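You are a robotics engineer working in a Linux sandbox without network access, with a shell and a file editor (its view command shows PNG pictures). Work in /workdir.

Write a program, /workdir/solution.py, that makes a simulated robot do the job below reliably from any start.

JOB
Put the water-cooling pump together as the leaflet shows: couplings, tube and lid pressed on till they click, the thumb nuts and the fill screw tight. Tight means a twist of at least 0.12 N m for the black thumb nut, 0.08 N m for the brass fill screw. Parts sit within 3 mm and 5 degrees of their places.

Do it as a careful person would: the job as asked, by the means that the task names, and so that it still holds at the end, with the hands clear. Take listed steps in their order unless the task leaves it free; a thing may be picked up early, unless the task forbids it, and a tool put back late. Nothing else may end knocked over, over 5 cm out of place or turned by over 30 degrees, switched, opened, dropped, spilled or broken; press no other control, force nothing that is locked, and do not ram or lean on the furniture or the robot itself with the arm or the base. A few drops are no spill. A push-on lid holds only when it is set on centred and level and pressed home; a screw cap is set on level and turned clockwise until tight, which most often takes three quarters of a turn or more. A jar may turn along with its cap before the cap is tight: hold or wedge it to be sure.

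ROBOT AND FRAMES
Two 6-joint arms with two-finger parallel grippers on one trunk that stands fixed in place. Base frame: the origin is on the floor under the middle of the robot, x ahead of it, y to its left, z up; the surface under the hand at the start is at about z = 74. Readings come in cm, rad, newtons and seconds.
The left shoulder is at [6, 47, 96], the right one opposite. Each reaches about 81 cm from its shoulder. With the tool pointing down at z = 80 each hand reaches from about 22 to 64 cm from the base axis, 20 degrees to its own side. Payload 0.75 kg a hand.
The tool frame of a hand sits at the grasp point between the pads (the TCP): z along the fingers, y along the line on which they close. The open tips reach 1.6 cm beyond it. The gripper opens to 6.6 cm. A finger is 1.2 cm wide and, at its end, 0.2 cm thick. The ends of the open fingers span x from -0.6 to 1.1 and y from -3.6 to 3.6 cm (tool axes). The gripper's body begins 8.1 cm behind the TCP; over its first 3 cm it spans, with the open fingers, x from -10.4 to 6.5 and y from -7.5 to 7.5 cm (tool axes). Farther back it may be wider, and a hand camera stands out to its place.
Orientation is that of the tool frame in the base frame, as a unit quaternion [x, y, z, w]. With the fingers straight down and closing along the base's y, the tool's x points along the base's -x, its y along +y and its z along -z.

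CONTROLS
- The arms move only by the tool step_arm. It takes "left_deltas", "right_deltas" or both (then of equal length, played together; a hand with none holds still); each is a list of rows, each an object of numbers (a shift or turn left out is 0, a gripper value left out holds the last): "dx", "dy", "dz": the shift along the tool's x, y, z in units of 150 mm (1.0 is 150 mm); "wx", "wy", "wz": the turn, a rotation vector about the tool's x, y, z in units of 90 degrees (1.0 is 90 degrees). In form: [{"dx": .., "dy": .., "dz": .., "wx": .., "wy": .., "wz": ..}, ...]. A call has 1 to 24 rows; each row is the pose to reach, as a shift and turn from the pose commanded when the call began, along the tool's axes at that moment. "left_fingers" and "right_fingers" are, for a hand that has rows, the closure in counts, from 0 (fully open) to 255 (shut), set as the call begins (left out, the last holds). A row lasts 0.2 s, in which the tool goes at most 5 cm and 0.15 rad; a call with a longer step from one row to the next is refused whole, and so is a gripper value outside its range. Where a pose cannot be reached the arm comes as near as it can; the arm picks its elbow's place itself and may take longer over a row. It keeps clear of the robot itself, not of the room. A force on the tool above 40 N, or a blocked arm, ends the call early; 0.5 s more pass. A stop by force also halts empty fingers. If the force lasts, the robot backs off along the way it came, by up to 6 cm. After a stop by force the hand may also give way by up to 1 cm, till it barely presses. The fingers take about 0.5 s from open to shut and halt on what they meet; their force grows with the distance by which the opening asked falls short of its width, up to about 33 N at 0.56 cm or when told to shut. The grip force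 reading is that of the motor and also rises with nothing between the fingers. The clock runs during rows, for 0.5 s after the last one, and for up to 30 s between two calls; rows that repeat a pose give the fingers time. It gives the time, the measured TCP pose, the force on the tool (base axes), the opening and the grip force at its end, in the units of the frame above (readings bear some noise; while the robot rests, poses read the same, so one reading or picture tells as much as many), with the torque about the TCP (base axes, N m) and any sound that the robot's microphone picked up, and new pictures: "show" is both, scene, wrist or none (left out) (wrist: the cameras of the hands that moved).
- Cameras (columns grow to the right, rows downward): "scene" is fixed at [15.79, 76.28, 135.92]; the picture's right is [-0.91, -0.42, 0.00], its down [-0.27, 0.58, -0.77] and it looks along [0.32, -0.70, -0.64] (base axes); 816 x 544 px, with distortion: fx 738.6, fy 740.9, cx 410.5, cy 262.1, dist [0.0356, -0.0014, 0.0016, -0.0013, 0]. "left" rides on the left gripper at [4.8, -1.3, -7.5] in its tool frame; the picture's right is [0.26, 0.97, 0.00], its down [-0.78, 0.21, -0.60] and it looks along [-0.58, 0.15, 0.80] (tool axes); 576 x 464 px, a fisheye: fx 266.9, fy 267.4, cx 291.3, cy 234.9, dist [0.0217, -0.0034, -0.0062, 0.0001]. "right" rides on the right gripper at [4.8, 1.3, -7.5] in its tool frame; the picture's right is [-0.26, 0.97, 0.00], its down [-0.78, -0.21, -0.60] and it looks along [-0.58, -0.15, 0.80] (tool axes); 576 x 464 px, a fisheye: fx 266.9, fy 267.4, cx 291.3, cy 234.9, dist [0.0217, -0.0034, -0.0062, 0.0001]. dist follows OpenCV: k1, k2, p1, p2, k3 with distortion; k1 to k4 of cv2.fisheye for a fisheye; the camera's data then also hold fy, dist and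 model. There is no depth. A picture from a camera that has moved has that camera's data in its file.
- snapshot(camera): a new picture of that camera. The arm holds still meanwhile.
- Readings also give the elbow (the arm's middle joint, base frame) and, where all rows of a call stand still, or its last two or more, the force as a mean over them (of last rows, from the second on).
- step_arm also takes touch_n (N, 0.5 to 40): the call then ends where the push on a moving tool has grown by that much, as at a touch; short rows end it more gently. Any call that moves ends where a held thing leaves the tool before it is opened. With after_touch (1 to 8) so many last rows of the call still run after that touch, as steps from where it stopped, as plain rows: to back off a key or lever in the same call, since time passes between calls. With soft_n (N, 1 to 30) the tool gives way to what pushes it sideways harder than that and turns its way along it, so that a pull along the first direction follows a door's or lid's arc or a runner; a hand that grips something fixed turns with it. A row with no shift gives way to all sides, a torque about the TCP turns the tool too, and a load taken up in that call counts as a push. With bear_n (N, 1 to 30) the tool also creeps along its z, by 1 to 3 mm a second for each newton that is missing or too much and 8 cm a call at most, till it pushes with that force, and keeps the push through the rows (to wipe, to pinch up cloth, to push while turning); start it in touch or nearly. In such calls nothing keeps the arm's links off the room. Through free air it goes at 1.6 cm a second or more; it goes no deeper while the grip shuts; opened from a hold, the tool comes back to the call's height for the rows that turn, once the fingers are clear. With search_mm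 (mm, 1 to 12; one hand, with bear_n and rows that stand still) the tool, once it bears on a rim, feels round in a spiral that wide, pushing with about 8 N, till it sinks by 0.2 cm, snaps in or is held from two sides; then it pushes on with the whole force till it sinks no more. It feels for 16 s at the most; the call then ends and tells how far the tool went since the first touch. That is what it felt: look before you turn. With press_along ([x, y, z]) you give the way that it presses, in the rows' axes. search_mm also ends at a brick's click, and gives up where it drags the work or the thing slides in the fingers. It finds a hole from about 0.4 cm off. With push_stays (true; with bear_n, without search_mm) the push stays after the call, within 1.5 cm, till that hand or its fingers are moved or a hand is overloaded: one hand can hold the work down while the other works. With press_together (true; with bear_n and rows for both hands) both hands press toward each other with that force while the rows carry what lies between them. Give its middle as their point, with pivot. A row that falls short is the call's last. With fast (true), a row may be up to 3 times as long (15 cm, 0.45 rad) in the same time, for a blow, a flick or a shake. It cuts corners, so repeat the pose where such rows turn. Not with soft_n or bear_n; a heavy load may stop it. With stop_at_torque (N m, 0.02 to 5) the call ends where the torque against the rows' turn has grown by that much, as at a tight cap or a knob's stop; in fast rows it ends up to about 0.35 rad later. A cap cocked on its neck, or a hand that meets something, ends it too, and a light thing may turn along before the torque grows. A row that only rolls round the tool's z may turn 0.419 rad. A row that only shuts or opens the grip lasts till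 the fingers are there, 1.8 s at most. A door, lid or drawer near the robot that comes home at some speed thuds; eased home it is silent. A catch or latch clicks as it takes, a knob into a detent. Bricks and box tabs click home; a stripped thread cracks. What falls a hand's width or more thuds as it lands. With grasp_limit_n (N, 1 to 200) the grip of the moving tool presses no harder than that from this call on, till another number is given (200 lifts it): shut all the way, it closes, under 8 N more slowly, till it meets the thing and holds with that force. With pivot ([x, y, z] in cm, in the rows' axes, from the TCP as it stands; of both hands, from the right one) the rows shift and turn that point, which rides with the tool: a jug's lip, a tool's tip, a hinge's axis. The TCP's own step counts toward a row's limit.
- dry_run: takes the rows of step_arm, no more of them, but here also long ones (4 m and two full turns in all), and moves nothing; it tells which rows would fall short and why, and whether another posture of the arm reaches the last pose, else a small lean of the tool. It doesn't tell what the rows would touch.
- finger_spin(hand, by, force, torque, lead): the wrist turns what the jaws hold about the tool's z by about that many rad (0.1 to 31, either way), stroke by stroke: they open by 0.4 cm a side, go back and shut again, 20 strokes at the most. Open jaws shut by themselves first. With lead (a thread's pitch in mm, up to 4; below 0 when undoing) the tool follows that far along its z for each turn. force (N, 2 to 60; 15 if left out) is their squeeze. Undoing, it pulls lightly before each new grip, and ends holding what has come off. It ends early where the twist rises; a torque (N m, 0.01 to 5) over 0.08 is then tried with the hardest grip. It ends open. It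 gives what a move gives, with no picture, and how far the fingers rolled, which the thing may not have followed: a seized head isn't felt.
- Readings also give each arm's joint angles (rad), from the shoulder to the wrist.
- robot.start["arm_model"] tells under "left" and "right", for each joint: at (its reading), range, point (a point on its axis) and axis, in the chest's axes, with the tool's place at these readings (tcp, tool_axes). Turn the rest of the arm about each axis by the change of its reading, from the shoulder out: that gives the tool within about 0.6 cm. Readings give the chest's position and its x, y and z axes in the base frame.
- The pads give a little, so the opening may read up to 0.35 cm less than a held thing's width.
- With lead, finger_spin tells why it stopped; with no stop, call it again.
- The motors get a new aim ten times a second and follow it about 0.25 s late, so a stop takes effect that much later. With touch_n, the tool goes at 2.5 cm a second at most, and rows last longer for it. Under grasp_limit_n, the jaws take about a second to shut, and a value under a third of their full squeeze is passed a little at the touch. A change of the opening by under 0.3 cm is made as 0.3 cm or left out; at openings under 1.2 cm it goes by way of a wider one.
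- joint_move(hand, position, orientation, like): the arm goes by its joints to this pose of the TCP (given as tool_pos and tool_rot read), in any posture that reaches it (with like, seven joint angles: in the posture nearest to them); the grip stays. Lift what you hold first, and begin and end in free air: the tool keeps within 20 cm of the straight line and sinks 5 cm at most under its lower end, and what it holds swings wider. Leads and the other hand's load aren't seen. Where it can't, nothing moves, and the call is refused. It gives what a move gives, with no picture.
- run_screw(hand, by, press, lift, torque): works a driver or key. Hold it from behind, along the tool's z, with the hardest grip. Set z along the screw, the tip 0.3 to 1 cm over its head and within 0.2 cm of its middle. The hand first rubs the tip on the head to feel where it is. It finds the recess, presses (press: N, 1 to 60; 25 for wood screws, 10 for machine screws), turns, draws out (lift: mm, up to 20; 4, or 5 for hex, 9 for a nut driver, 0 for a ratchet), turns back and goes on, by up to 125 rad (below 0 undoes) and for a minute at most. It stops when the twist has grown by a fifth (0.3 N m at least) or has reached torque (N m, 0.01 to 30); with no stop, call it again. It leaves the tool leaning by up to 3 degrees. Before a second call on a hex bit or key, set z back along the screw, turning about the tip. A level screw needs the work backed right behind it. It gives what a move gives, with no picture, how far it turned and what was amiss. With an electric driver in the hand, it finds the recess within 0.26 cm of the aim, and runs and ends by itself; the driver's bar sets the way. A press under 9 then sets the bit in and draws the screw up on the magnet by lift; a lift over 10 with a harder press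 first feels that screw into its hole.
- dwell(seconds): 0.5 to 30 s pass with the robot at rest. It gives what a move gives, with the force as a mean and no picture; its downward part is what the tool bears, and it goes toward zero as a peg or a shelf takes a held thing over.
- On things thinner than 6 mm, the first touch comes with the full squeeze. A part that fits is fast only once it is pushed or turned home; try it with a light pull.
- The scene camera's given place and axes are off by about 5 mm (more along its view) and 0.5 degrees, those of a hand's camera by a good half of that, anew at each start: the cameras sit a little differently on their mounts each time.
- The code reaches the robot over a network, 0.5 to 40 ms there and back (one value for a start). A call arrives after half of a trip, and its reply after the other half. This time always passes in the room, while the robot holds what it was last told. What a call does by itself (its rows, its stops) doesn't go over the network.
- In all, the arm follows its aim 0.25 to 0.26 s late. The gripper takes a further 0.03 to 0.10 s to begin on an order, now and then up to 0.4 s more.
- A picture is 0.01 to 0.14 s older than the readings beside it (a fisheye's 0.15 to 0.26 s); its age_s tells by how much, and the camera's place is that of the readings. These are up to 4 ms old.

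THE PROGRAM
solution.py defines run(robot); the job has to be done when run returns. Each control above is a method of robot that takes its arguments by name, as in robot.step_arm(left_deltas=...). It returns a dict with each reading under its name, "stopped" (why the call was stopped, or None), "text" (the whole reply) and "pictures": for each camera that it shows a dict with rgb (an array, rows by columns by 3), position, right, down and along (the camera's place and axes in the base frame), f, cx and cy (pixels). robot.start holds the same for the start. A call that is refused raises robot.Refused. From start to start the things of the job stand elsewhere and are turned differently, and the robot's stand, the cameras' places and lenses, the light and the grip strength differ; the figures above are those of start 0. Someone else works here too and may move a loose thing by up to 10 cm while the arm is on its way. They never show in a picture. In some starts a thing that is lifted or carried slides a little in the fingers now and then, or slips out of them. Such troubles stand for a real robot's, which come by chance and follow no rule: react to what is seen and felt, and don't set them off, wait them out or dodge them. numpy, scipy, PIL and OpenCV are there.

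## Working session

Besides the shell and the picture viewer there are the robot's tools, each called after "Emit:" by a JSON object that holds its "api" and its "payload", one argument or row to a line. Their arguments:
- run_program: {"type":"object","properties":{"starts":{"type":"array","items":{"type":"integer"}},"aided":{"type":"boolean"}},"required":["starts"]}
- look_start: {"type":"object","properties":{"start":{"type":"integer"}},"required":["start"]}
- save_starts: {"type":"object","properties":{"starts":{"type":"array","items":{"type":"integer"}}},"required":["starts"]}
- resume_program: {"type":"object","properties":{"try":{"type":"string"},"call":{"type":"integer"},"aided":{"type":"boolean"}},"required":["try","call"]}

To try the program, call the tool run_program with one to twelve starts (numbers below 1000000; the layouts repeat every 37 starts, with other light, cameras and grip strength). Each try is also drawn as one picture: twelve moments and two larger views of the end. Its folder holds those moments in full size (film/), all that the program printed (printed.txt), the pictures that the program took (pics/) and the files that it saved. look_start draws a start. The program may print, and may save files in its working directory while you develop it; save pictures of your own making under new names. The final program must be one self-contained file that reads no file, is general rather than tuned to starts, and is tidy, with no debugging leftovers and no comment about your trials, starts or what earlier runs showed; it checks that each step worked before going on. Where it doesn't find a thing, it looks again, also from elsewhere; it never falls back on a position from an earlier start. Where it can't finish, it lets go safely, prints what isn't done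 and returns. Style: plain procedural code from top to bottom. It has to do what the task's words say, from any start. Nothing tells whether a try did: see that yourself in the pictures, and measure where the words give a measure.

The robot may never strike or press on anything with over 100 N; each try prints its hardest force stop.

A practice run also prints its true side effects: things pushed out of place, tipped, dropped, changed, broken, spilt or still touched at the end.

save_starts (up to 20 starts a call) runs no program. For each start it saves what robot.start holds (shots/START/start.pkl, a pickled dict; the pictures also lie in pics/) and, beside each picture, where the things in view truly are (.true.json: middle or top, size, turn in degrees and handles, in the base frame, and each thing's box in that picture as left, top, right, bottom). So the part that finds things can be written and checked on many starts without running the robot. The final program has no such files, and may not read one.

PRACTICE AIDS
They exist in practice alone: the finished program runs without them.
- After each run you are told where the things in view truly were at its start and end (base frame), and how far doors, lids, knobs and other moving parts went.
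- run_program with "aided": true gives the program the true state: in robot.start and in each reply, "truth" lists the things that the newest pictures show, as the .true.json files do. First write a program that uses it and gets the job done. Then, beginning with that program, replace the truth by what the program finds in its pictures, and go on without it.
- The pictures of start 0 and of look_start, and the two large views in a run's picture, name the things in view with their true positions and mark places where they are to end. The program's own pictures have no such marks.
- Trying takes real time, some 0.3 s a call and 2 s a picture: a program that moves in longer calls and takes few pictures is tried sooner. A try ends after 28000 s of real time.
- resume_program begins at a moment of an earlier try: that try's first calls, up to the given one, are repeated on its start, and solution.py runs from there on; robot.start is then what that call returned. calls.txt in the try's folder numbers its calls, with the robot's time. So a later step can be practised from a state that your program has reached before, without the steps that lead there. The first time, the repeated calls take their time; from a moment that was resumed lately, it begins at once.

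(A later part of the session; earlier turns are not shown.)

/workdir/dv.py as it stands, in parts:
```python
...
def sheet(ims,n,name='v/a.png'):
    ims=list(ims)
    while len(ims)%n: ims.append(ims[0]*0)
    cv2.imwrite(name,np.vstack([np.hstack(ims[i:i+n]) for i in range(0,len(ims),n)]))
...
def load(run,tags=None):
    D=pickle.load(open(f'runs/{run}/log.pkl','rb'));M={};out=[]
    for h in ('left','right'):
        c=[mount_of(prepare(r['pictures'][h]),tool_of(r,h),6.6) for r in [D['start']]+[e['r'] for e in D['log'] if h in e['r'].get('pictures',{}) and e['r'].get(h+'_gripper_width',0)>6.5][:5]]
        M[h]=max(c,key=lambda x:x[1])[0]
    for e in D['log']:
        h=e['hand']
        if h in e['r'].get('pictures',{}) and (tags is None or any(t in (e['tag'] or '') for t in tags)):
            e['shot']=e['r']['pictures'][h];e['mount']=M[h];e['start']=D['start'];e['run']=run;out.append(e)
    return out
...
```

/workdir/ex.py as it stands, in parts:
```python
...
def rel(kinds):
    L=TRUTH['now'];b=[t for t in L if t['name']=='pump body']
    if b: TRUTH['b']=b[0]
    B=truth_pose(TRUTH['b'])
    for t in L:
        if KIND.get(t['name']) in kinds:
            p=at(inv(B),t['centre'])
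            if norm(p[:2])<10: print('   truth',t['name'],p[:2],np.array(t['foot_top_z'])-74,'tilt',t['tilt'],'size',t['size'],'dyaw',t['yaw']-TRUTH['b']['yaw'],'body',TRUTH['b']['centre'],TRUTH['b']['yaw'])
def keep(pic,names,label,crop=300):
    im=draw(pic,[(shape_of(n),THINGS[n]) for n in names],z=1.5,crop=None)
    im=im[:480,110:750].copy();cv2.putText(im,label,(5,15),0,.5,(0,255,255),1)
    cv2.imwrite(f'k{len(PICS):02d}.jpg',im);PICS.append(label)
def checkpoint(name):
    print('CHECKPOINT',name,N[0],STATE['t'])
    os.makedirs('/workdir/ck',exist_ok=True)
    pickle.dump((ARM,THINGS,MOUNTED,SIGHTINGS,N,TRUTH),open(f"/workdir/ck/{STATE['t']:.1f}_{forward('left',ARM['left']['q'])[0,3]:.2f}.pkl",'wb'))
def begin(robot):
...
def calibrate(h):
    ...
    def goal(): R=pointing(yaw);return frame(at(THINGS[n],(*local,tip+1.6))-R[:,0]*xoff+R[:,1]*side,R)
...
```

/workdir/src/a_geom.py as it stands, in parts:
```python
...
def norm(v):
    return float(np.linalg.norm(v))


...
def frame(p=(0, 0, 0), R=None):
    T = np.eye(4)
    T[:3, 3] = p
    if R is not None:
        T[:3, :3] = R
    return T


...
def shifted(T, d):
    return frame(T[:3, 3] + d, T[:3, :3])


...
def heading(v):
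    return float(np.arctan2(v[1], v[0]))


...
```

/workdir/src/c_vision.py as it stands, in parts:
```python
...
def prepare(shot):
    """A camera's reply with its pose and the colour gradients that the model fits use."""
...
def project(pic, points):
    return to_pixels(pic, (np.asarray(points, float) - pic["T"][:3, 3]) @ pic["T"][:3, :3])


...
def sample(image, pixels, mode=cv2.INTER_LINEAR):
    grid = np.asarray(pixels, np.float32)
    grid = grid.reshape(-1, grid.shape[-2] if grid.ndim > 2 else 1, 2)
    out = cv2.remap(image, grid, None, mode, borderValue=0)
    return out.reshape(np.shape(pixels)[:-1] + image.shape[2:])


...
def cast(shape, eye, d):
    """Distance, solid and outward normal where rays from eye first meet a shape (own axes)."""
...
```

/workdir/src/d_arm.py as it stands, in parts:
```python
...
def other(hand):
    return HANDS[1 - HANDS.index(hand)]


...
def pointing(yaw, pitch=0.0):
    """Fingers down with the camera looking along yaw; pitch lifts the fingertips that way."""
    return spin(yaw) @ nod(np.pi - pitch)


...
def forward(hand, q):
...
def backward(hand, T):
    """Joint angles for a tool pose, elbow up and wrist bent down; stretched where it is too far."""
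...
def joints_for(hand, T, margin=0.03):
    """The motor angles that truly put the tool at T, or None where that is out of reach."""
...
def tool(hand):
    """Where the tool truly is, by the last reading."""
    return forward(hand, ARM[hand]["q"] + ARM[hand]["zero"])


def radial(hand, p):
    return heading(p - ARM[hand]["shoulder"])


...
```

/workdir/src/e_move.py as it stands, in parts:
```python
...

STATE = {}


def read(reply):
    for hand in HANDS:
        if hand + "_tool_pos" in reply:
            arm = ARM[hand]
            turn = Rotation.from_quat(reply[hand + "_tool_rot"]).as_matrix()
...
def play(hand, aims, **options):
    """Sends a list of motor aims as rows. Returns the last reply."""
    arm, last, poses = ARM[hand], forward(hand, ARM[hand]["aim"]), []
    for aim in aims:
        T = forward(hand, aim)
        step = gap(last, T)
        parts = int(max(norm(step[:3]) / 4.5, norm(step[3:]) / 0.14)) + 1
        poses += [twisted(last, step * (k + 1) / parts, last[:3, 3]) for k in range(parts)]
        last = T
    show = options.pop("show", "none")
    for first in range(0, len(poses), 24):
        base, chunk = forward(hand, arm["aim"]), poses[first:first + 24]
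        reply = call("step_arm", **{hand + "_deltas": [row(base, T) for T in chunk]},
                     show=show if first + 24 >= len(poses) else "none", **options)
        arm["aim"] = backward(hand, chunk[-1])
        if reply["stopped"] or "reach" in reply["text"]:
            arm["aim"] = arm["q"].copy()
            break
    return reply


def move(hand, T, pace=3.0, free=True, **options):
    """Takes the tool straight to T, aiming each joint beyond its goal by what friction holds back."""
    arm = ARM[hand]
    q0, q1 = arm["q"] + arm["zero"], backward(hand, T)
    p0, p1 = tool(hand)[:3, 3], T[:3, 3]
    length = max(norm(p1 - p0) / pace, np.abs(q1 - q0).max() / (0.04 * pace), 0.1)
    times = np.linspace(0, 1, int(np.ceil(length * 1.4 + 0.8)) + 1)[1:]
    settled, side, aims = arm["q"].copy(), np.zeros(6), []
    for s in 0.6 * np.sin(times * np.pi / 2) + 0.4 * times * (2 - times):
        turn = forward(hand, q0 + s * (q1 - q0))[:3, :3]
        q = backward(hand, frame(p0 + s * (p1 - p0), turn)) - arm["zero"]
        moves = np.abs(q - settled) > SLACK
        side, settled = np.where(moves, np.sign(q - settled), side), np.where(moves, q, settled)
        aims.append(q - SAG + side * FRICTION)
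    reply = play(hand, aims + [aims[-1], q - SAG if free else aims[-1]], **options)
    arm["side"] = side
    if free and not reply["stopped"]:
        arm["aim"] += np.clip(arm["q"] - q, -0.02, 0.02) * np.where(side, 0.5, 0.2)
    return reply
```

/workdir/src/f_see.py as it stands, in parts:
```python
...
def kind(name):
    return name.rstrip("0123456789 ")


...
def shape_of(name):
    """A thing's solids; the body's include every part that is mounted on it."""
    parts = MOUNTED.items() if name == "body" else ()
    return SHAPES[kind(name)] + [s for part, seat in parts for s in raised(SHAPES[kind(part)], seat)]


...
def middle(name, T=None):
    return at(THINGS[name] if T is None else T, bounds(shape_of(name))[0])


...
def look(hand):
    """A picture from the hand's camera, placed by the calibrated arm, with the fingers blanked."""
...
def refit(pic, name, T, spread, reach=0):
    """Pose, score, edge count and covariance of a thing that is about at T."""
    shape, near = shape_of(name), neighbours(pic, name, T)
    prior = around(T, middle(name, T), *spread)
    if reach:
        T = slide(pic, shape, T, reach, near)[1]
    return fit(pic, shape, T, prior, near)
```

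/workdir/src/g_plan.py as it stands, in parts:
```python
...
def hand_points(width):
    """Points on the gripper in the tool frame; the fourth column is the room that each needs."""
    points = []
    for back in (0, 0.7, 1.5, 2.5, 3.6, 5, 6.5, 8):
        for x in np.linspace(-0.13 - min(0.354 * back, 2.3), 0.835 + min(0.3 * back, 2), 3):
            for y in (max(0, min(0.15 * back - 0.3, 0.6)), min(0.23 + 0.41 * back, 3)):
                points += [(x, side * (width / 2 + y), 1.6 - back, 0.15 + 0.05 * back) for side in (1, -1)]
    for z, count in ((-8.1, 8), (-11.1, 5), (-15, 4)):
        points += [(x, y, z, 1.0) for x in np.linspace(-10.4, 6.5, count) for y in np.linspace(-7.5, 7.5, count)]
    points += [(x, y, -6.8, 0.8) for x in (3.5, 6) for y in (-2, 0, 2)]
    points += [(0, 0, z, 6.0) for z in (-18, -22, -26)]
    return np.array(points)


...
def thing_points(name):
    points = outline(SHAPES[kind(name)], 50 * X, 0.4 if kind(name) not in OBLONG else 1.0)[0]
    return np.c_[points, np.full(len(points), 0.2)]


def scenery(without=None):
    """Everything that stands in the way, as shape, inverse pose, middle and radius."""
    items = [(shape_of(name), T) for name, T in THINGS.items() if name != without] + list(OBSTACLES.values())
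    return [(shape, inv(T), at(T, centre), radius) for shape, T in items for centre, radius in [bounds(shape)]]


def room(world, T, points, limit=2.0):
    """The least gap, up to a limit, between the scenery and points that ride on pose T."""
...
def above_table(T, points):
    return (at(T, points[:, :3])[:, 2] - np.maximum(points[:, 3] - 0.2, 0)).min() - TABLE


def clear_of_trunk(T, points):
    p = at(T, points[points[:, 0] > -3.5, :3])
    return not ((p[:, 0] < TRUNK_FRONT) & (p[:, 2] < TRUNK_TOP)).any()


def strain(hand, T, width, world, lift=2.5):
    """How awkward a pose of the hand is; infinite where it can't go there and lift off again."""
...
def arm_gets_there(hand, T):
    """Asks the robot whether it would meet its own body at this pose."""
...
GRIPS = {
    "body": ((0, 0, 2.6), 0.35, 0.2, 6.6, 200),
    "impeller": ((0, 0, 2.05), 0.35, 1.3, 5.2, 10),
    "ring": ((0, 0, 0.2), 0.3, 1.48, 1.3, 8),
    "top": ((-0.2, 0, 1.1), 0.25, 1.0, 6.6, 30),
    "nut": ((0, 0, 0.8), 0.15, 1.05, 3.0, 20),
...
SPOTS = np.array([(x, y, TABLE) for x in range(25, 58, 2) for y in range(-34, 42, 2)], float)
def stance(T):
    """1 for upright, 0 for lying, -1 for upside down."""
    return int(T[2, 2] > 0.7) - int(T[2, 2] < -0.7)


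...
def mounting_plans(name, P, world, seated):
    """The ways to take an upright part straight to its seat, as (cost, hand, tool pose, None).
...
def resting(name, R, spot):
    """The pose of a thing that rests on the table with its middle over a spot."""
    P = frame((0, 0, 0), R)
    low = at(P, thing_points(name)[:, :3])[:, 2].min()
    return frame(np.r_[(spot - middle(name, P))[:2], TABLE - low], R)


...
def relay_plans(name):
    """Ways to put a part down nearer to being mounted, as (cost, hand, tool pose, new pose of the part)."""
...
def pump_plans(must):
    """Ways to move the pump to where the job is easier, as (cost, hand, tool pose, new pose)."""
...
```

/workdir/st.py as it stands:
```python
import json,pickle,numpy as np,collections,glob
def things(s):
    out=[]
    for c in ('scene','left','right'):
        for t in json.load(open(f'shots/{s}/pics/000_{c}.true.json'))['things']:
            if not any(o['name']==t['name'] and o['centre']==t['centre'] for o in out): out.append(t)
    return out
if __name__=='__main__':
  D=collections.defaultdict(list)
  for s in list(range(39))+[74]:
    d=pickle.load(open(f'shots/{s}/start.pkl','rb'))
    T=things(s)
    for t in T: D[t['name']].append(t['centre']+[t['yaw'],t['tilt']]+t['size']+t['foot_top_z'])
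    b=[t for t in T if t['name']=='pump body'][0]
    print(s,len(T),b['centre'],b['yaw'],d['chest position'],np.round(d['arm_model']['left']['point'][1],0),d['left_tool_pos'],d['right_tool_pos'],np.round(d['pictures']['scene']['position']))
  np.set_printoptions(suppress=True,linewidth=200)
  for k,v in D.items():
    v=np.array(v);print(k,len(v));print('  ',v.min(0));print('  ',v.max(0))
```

View /workdir/v/a.png

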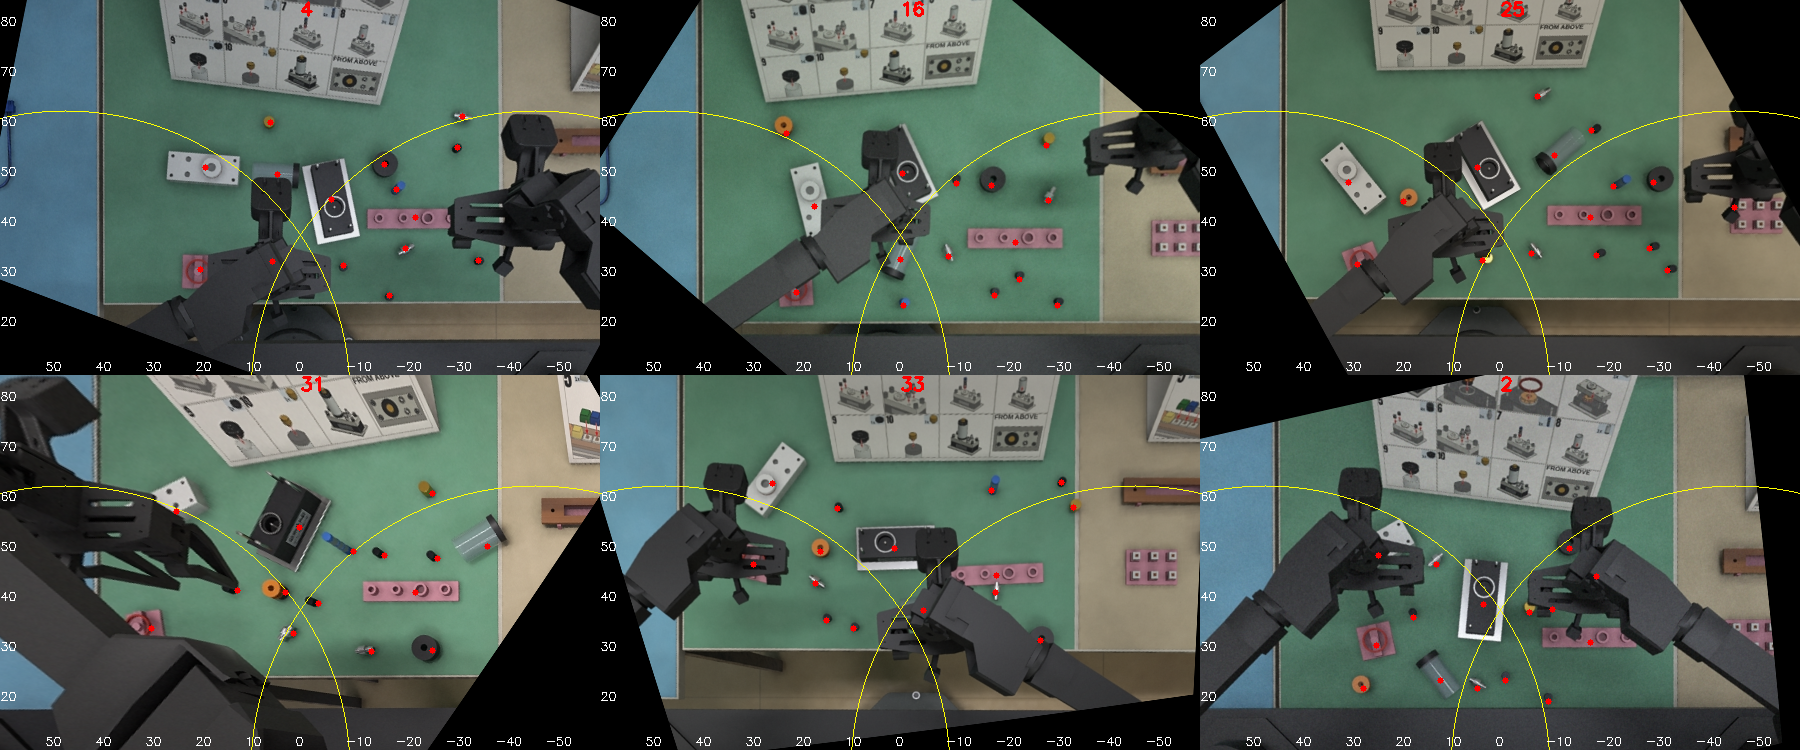

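```bash
cd /workdir
python3 - <<'EOF'
from dv import *
import st
# rough mat + leaflet of every layout from the scene pictures (dev only)
out={};ims=[]
for s in range(37):
    d=pickle.load(open(f'shots/{s}/start.pkl','rb'));pic=prepare(d['pictures']['scene'])
    xs,ys=np.meshgrid(np.arange(85,10,-.5),np.arange(60,-60,-.5),indexing='ij')
    im=sample(pic['rgb'],project(pic,np.stack([xs,ys,np.full(xs.shape,74.)],-1)))[...,::-1].copy()
    for t in st.things(s): cv2.circle(im,(int((60-t['centre'][1])*2),int((85-t['centre'][0])*2)),2,(0,0,255),-1)
    for x in range(20,81,10): im[int((85-x)*2),::6]=255
    for y in (-40,-20,0,20,40): im[::6,int((60-y)*2)]=255
    cv2.putText(im,str(s),(3,15),0,.5,(0,255,255),2);ims.append(im)
sheet(ims,8)
EOF
```

```text
(no output)
```

View /workdir/v/a.png

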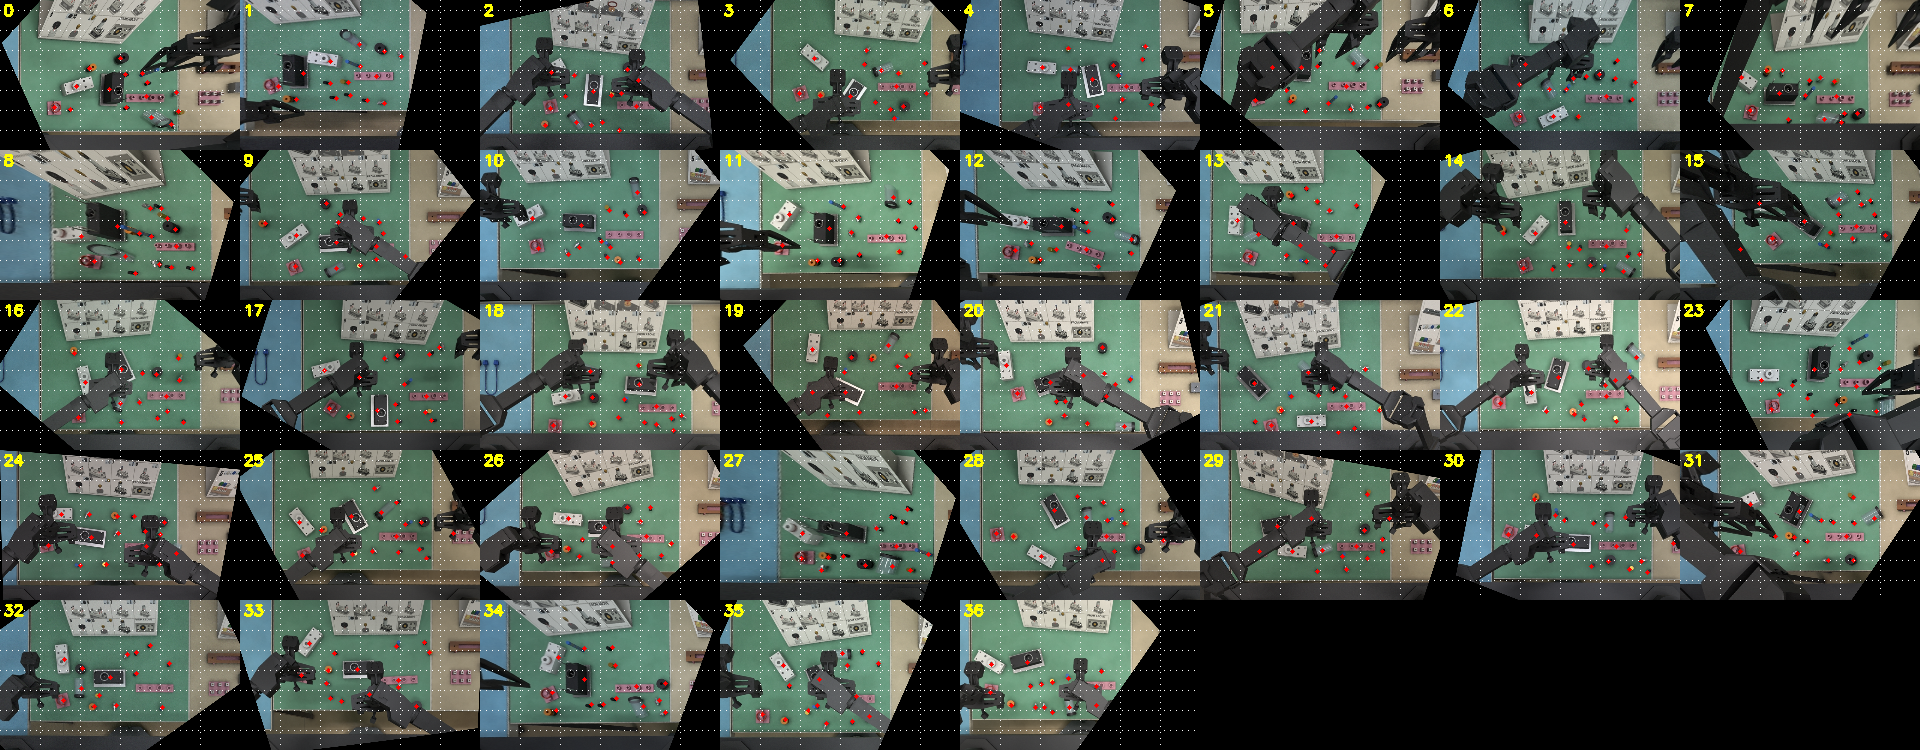

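```bash
cd /workdir
python3 - <<'EOF'
s=open('src/g_plan.py').read()
a=s.index("    for z, count in ((-8.1, 8)");b=s.index("    points += [(x, y, -6.8")
s=s[:a]+'''    for z in (-8.1, -11.1, -15):
        points += [(x, y, z, 1.0) for x in (-3.4, -1, 1, 3.4) for y in np.linspace(-7.5, 7.5, 8)]
        points += [(x, y, z, 1.0) for x in (-10.4, -8, -5.7, 5, 6.5) for y in (-3, 0, 3)]
'''+s[b:]
open('src/g_plan.py','w').write(s)
s=open('src/e_move.py').read()
s=s.replace('''STATE = {}

''','''STATE = {}


class Mishap(Exception):
    """A step did not go as planned."""

''')
s=s.replace('''def move(hand, T, pace=3.0, free=True, **options):
    """Takes the tool straight to T, aiming each joint beyond its goal by what friction holds back."""
    arm = ARM[hand]
    q0, q1 = arm["q"] + arm["zero"], backward(hand, T)
    p0, p1 = tool(hand)[:3, 3], T[:3, 3]
    length = max(norm(p1 - p0) / pace, np.abs(q1 - q0).max() / (0.04 * pace), 0.1)
''','''def between(hand, A, B, share, arc):
    """A pose on the way from A to B: on the straight line, or on the arc that the joints make."""
    T = forward(hand, (1 - share) * backward(hand, A) + share * backward(hand, B))
    return T if arc else frame((1 - share) * A[:3, 3] + share * B[:3, 3], T[:3, :3])


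def move(hand, T, pace=3.0, free=True, arc=False, **options):
    """Takes the tool to T, aiming each joint beyond its goal by what friction holds back."""
    arm, start = ARM[hand], tool(hand)
    turn = np.abs(backward(hand, T) - backward(hand, start)).max()
    length = max(norm(gap(start, T)[:3]) / pace, turn / (0.05 * pace), 0.1)
''').replace('''        turn = forward(hand, q0 + s * (q1 - q0))[:3, :3]
        q = backward(hand, frame(p0 + s * (p1 - p0), turn)) - arm["zero"]
''','''        q = backward(hand, between(hand, start, T, s, arc)) - arm["zero"]
''').replace('''    arm["side"] = side
''','').replace('''        if reply["stopped"] or "reach" in reply["text"]:
            arm["aim"] = arm["q"].copy()
            break
''','''        if reply["stopped"] or "out of reach" in reply["text"]:
            arm["aim"] = arm["q"].copy()
            if "left the tool" in reply["text"]:
                THINGS.pop(arm["held"], None)
                arm["held"] = None
            if "stop_at_torque" in options and "torque" in (reply["stopped"] or ""):
                break
            raise Mishap(reply["stopped"] or "a pose is out of reach")
''').replace("    if free and not reply[\"stopped\"]:\n","    if free:\n")
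open('src/e_move.py','w').write(s)
EOF
cat > src/h_handle.py <<'EOF'

# ---------------------------------------------------------------- handling things

WIDTHS = {"body": 5.6, "impeller": 3.43, "ring": 0.4, "top": 5.6, "nut": 1.55, "coupling": 1.76, "strainer": 1.58,
          "tube": 4.3, "lid": 4.89, "screw": 2.13}


def open_to(hand, width):
    return play(hand, [ARM[hand]["aim"]] * 2, **{hand + "_fingers": int(np.clip(38.2 * (6.6 - width), 0, 255))})


def shut(hand, force):
    return play(hand, [ARM[hand]["aim"]] * 3, **{hand + "_fingers": 255}, grasp_limit_n=force)


def settle(hand, T, tolerance=0.1, tries=3):
    """Moves to T until the readings show the tool within the tolerance. Returns what is left."""
    for _ in range(tries):
        move(hand, T, 1.2)
        miss = norm(gap(T, tool(hand))[:3] * [1, 1, 0.7])
        if miss < tolerance:
            break
    return miss


def rise(hand, height, pace=1.5):
    """Lifts the tool straight up, as far as the arm reaches."""
    for up in np.arange(height, 0.3, -1.0):
        if joints_for(hand, shifted(tool(hand), up * Z), 0.01) is not None:
            return move(hand, shifted(tool(hand), up * Z), pace)


def loaded_points(hand):
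    """The points of the gripper and of what it holds, in the tool frame."""
    arm = ARM[hand]
    points = hand_points(round(arm["width"], 1))
    if not arm["held"]:
        return points
    load = thing_points(arm["held"])
    return np.vstack([points, np.c_[at(arm["grip"], load[:, :3]), load[:, 3]]])


def leg_room(hand, A, B, arc, world, points):
    """The least gap around the hand on its way from A to B."""
    count = int(max(norm(gap(A, B)[:3]) / 1.5, np.abs(backward(hand, A) - backward(hand, B)).max() / 0.12)) + 2
    least = 2.0
    for share in np.linspace(0, 1, count):
        T = between(hand, A, B, share, arc)
        if not clear_of_trunk(T, points):
            return -1.0
        least = min(least, room(world, T, points), above_table(T, points))
    return least


def lifted(hand, T, z):
    """The reachable pose at height z that is nearest to being straight over T."""
    for back in (0, 2, 4, 7, 10, 14):
        U = shifted(T, max(0, z - T[2, 3]) * Z - back * way(radial(hand, T[:3, 3])))
        if joints_for(hand, U) is not None:
            return U


def route(hand, start, goal, world, points):
    """The lowest clear way between two poses: its least gap, and its legs as (pose, arc)."""
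    ends = min(1.2, *(min(room(world, T, points), above_table(T, points)) - 0.1 for T in (start, goal)))
    best = (-9.0, [(goal, True)])
    for z in max(start[2, 3], goal[2, 3]) + np.array([0, 2, 4, 7, 10, 14, 18, 23]):
        A, B = lifted(hand, start, z), lifted(hand, goal, z)
        if A is None or B is None:
            continue
        far = norm(gap(A, B)[:2]) > 1.5 or norm(gap(A, B)[3:]) > 0.15
        least = min(leg_room(hand, A, B, True, world, points) + (0 if far else 1.2 - ends),
                    leg_room(hand, start, A, False, world, points) + 1.2 - ends,
                    leg_room(hand, B, goal, False, world, points) + 1.2 - ends)
        best = max(best, (least, [(A, False), (B, True), (goal, False)]), key=lambda b: b[0])
        if least >= 1.2:
            break
    return best


def home(hand):
    return frame((27, 43 if hand == "left" else -43, 103), pointing(0))


def travel(hand, goal, pace=3.5):
    """Takes the hand to a pose by a clear way, with the other hand out of it."""
    if norm(tool(other(hand))[:3, 3] - home(other(hand))[:3, 3]) > 4 and STATE.get("busy") != hand:
        STATE["busy"] = other(hand)
        travel(other(hand), home(other(hand)))
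    STATE["busy"] = hand
    world, points = scenery(ARM[hand]["held"]), loaded_points(hand)
    least, legs = route(hand, tool(hand), goal, world, points)
    if least < 1.2:
        via = frame(ARM[hand]["shoulder"] + 40 * way(0.6 * radial(hand, goal[:3, 3])) + 4 * Z, pointing(0))
        first, second = route(hand, tool(hand), via, world, points), route(hand, via, goal, world, points)
        if min(first[0], second[0]) > least:
            least, legs = min(first[0], second[0]), first[1] + second[1]
    if least < 0:
        raise Mishap("there is no clear way")
    for T, arc in legs:
        if norm(gap(tool(hand), T) * [1, 1, 1, 10, 10, 10]) > 0.5:
            move(hand, T, pace if arc else 0.7 * pace, arc=arc)


def top_of(name, T):
    return at(T, thing_points(name)[:, :3])[:, 2].max()


def view_over(hand, name, T):
    """A pose near grasp T from which the camera sees the thing well."""
    clear = top_of(name, THINGS[name]) - at(T, [0.35, 0, 1.6])[2]
    world, tilted = scenery(), T[2, 0] < -0.4
    for back, up in ((3 * tilted, 2.5), (3 * tilted, 1.5), (0, 2.5), (0, 1.2), (0, 0.6)):
        U = shifted(T, (clear + up) * Z - back * T[:3, 2])
        if strain(hand, U, 6.6, world, 0) < np.inf:
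            return U
    return shifted(T, 2.5 * Z)


def check_place(pic, name, reach):
    """Updates the pose of a resting thing from a close picture. False if it isn't there."""
    P = THINGS[name]
    spread = (0.6, 0.06, 0.006 if stance(P) else 0.02, 0.12)
    T, score, count, _ = refit(pic, name, P, spread, reach)
    note("check", name, score, count, gap(P, T))
    if score > 0.55 and count > 15:
        THINGS[name] = T
    return score > 0.55 and count > 15


def check_grip(hand, pic, loose=1.0):
    """Updates the pose of the held thing in the fingers from a picture."""
    arm = ARM[hand]
    name, T = arm["held"], tool(hand)
    if abs(arm["width"] - WIDTHS[kind(name)]) > (0.25 if name == "ring" else 0.5):
        arm["held"] = None
        THINGS.pop(name)
        raise Mishap("the %s is not in the fingers" % name)
    turn = np.kron(np.eye(2), T[:3, :3])
    cov = turn @ np.diag(np.array([0.2, 0.04, 0.12, 0.015, 0.08, 0.04]) * loose) ** 2 @ turn.T
    centre = at(THINGS[name], GRIPS[kind(name)][0]) if name != "ring" else at(T, [0.3, 0, 1.5])
    P, score, count, _ = fit(pic, shape_of(name), THINGS[name], (THINGS[name], centre, cov), reaches=(8, 4, 2))
    note("grip", name, score, count, gap(arm["grip"], inv(T) @ P), arm["width"])
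    if score > 0.5:
        arm["grip"], THINGS[name] = inv(T) @ P, P
    return score


def take(name, hand, T):
    """Looks at a thing from close by, grasps it as planned and lifts it a little."""
    arm, (point, _, _, width, force) = ARM[hand], GRIPS[kind(name)]
    before = THINGS[name]
    grip = inv(T) @ before
    if arm["width"] < 6.4:
        open_to(hand, 6.6)
    travel(hand, view_over(hand, name, T))
    pic = look(hand)
    if not check_place(pic, name, 25):
        THINGS.pop(name)
        raise Mishap("the %s is not where it was" % name)
    show(pic, name)
    T = THINGS[name] @ inv(grip)
    if norm(gap(before, THINGS[name])[:3]) > 1.5 or joints_for(hand, T, 0.01) is None:
        raise Mishap("the %s lies elsewhere" % name)
    if width < 6.4:
        open_to(hand, width)
    over = shifted(T, min(top_of(name, THINGS[name]) - at(T, [0.35, 0, 1.6])[2] + 0.8, tool(hand)[2, 3] - T[2, 3]) * Z)
    settle(hand, over, 0.2, 2)
    miss = settle(hand, T, 0.12)
    arm["grip"] = inv(tool(hand)) @ THINGS[name]
    arm["grip"][1, 3] += at(grip, point)[1] - at(arm["grip"], point)[1]
    shut(hand, force)
    note("took", name, miss, arm["width"])
    arm["held"] = name
    rise(hand, 3.0)
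    pic = look(hand)
    check_grip(hand, pic)
    show(pic, name)


def holding(hand, P):
    """The tool pose that holds the held thing at P."""
    return P @ inv(ARM[hand]["grip"])


def release(hand, width, up):
    arm = ARM[hand]
    THINGS[arm["held"]] = tool(hand) @ arm["grip"]
    arm["held"] = None
    play(hand, [arm["q"] - SAG])
    open_to(hand, width)
    rise(hand, up)


def set_down(hand, P):
    """Puts the held thing on the table at about P and sees how it has come to rest."""
    name = ARM[hand]["held"]
    travel(hand, shifted(holding(hand, P), 2.0 * Z))
    check_grip(hand, look(hand))
    settle(hand, shifted(holding(hand, P), 0.5 * Z), 0.3, 2)
    move(hand, shifted(tool(hand), (holding(hand, P)[2, 3] - 0.08 - tool(hand)[2, 3]) * Z), 0.5)
    T = tool(hand)
    note("down", name, gap(P, T @ ARM[hand]["grip"]))
    release(hand, GRIPS[kind(name)][3], 2.0)
    THINGS[name] = resting(name, P[:3, :3], middle(name))
    rise(hand, top_of(name, THINGS[name]) + 1.0 - at(tool(hand), [0.35, 0, 1.6])[2])
    open_to(hand, 6.6)
    move(hand, view_over(hand, name, T), 2.0)
    pic = look(hand)
    show(pic, name)
    if not check_place(pic, name, 12):
        THINGS.pop(name)
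        raise Mishap("the %s did not stay where it was put" % name)


def bring(name):
    """Gets a part upright into a hand that can mount it, by way of the table where needed."""
    for _ in range(6):
        plans = itertools.chain(mounting_plans(name, THINGS[name], scenery(), {}), relay_plans(name))
        plan = next((p for p in plans if arm_gets_there(p[1], p[2])), None)
        if plan is None:
            raise Mishap("the %s can't be grasped" % name)
        _, hand, T, place = plan
        note("plan", name, hand, T[:3, 3], T[:3, 2], None if place is None else place[:3, 3])
        take(name, hand, T)
        if place is None:
            return hand
        set_down(hand, place)
    raise Mishap("the %s does not get to the pump" % name)
EOF
cat >> ex.py <<'EOF'
import dv as _dv
LOG=[]
def note(*a): print(f"{N[0]:4d}",*[round(float(x),2) if isinstance(x,(float,np.floating)) else x for x in a])
def show(pic,*names):
    names=[n for n in names if n in THINGS];keep(pic,names,' '.join(names)+f' {N[0]}')
_dv.note=note;_dv.show=show
_call2=call
def call(control,**a):
    r=_call2(control,**a);return r
_play=_dv.play
def play(h,aims,**o):
    r=_play(h,aims,**o);LOG.append((h,ARM[h]['q'].copy(),ARM[h]['aim'].copy(),r[h+'_wrist_force'],r[h+'_moment'],ARM[h]['held']));return r
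_dv.play=play
settle=_dv.settle;travel=_dv.travel
def dump(): pickle.dump(LOG,open('log.pkl','wb'))
def renumber():
    pass
EOF
cat > solution.py <<'EOF'
import sys; sys.path.insert(0,'/workdir')
from ex import *
import dv
def run(robot):
    begin(robot)
    for h in ('left','right'): calibrate(h)
    for h in HANDS: move(h,home(h))
    xs=np.array([T[:3,3] for T in THINGS.values()]);dv.SPOTS=SPOTS[(SPOTS[:,0]<52)&(SPOTS[:,1]<34)&(SPOTS[:,1]>-30)]
    checkpoint('cal')
    plan=pump_plans(True)[0];_,h,T,P=plan;note(h,T[:3,3],T[:3,2],P[:3,3],heading(P[:3,0]))
    take('body',h,T);print(ARM[h]['force'],ARM[h]['q']-ARM[h]['aim']);rel(['body']);print(TRUTH['b'])
    set_down(h,P);rel(['body']);print(TRUTH['b'],THINGS['body'][:3,3]);checkpoint('moved');dump()
EOF
```

```text
(no output)
```

Emit:
{"api": "run_program", "payload": {
  "starts": [7],
  "aided": true
}}

```text
start 7: the program crashed; ended at 97 s after 42 calls; force stops 1, the hardest at 40 N; side effects: pump body is still touched; picture: runs/023_start7/film.png
truly, at the start (base frame, cm): pump body middle [38.3, 10.3, 77.4], turned 89.0 degrees; orange impeller middle [49.9, 17.0, 75.1], turned -111.0 degrees; red seal ring middle [30.0, 24.7, 75.5], turned -101.0 degrees; white pump top middle [46.2, 29.2, 75.6], turned -127.0 degrees; blue strainer middle [37.2, -2.6, 76.8], turned -43.0 degrees; black thumb nut middle [44.6, -4.9, 74.7], turned -29.0 degrees; black thumb nut middle [24.0, -20.9, 74.7], turned -111.0 degrees; black thumb nut middle [28.2, -22.2, 74.7], turned -148.0 degrees; black thumb nut middle [25.1, 5.6, 74.7], turned 46.0 degrees; chrome hose coupling middle [46.4, -10.1, 74.9], turned -79.0 degrees; chrome hose coupling middle [49.8, 9.0, 74.9], turned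 176.0 degrees; clear reservoir tube middle [25.2, -12.3, 76.3], turned 167.0 degrees; black reservoir lid middle [28.3, -28.5, 75.0], turned -119.0 degrees; brass fill screw middle [44.5, -17.4, 75.0], turned -13.0 degrees; fitting holder middle [36.6, -18.0, 74.7], turned -90.0 degrees; seal holder middle [30.0, 24.7, 74.9], turned -101.0 degrees
truly, at the end (base frame, cm): pump body middle [36.8, 12.2, 80.2], turned 88.0 degrees; orange impeller middle [49.9, 17.0, 75.1], turned -111.0 degrees; red seal ring middle [30.0, 24.7, 75.5], turned -101.0 degrees; white pump top middle [46.2, 29.2, 75.6], turned -127.0 degrees; blue strainer middle [37.2, -2.6, 76.8], turned -43.0 degrees; black thumb nut middle [44.6, -4.9, 74.7], turned -29.0 degrees; black thumb nut middle [24.0, -20.9, 74.7], turned -111.0 degrees; black thumb nut middle [28.2, -22.2, 74.7], turned -148.0 degrees; black thumb nut middle [25.1, 5.6, 74.7], turned 46.0 degrees; chrome hose coupling middle [46.4, -10.1, 74.9], turned -79.0 degrees; chrome hose coupling middle [49.8, 9.0, 74.9], turned 176.0 degrees; clear reservoir tube middle [25.2, -12.3, 76.3], turned 167.0 degrees; black reservoir lid middle [28.3, -28.5, 75.0], turned -119.0 degrees; brass fill screw middle [44.5, -17.4, 75.0], turned -13.0 degrees; seal holder middle [30.0, 24.7, 74.9], turned -101.0 degrees; key switch middle [34.7, -46.9, 75.5], turned -90.0 degrees
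left mount 0.9859742521688084
right mount 0.975
23 zero [ 0.53 -0.29 -0.09 -2.04  2.42  1.33]
24 zero [ 0.22 -0.29 -0.1  -2.05  2.43  1.29]
45 zero [-1.74 -0.33  0.5   4.32  1.2  -1.02]
43 zero [-1.76 -0.38  0.6   4.39  1.15 -0.92]
CHECKPOINT cal 31 76.3
  31 left [37.96 10.13 76.8 ] [-0. -0. -1.] [31.  2. 74.] 1.05
  34 check body 0.93 625 [ 0.04  0.02  0.06 -0.    0.   -0.  ]
  39 took body 0.07 5.59
  41 grip body 0.81 443 [-0.03  0.04 -0.03 -0.01 -0.01 -0.  ] 5.59
[  5.9  -7.1 -16.7] [ 0.    0.03 -0.   -0.    0.    0.  ]
   truth pump body [0. 0.] [0.8 8.2] tilt 2 size [16.0, 8.8, 6.9] dyaw 0.0 body [37.7, 11.0, 78.5] 89.0
{'name': 'pump body', 'centre': [37.7, 11.0, 78.5], 'size': [16.0, 8.8, 6.9], 'yaw': 89.0, 'tilt': 2, 'foot_top_z': [74.8, 82.2]}
   > 42 step_arm ['stopped in row 5 (left hand): the force on the tool passed its limit at 40 N (the readings are from after the stop); the commanded']
Traceback (most recent call last):
  File "solution.py", line 12, in run
    set_down(h,P);rel(['body']);print(TRUTH['b'],THINGS['body'][:3,3]);checkpoint('moved');dump()
    ~~~~~~~~^^^^^
  File "/workdir/src/h_handle.py", line 198, in set_down
    travel(hand, shifted(holding(hand, P), 2.0 * Z))
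    ~~~~~~^^^^^^^^^^^^^^^^^^^^^^^^^^^^^^^^^^^^^^^^^^
  File "/workdir/src/h_handle.py", line 102, in travel
    move(hand, T, pace if arc else 0.7 * pace, arc=arc)
    ~~~~^^^^^^^^^^^^^^^^^^^^^^^^^^^^^^^^^^^^^^^^^^^^^^^
  File "/workdir/src/e_move.py", line 77, in move
    reply = play(hand, aims + [aims[-1], q - SAG if free else aims[-1]], **options)
  File "/workdir/ex.py", line 167, in play
    r=_play(h,aims,**o);LOG.append((h,ARM[h]['q'].copy(),ARM[h]['aim'].copy(),r[h+'_wrist_force'],r[h+'_moment'],ARM[h]['held']));return r
  File "/workdir/src/e_move.py", line 55, in play
    raise Mishap(reply["stopped"] or "a pose is out of reach")
dv.Mishap: stopped in row 5 (left hand): the force on the tool passed its limit at 40 N (the readings are from after the stop); the commanded pose is now the measured one
```

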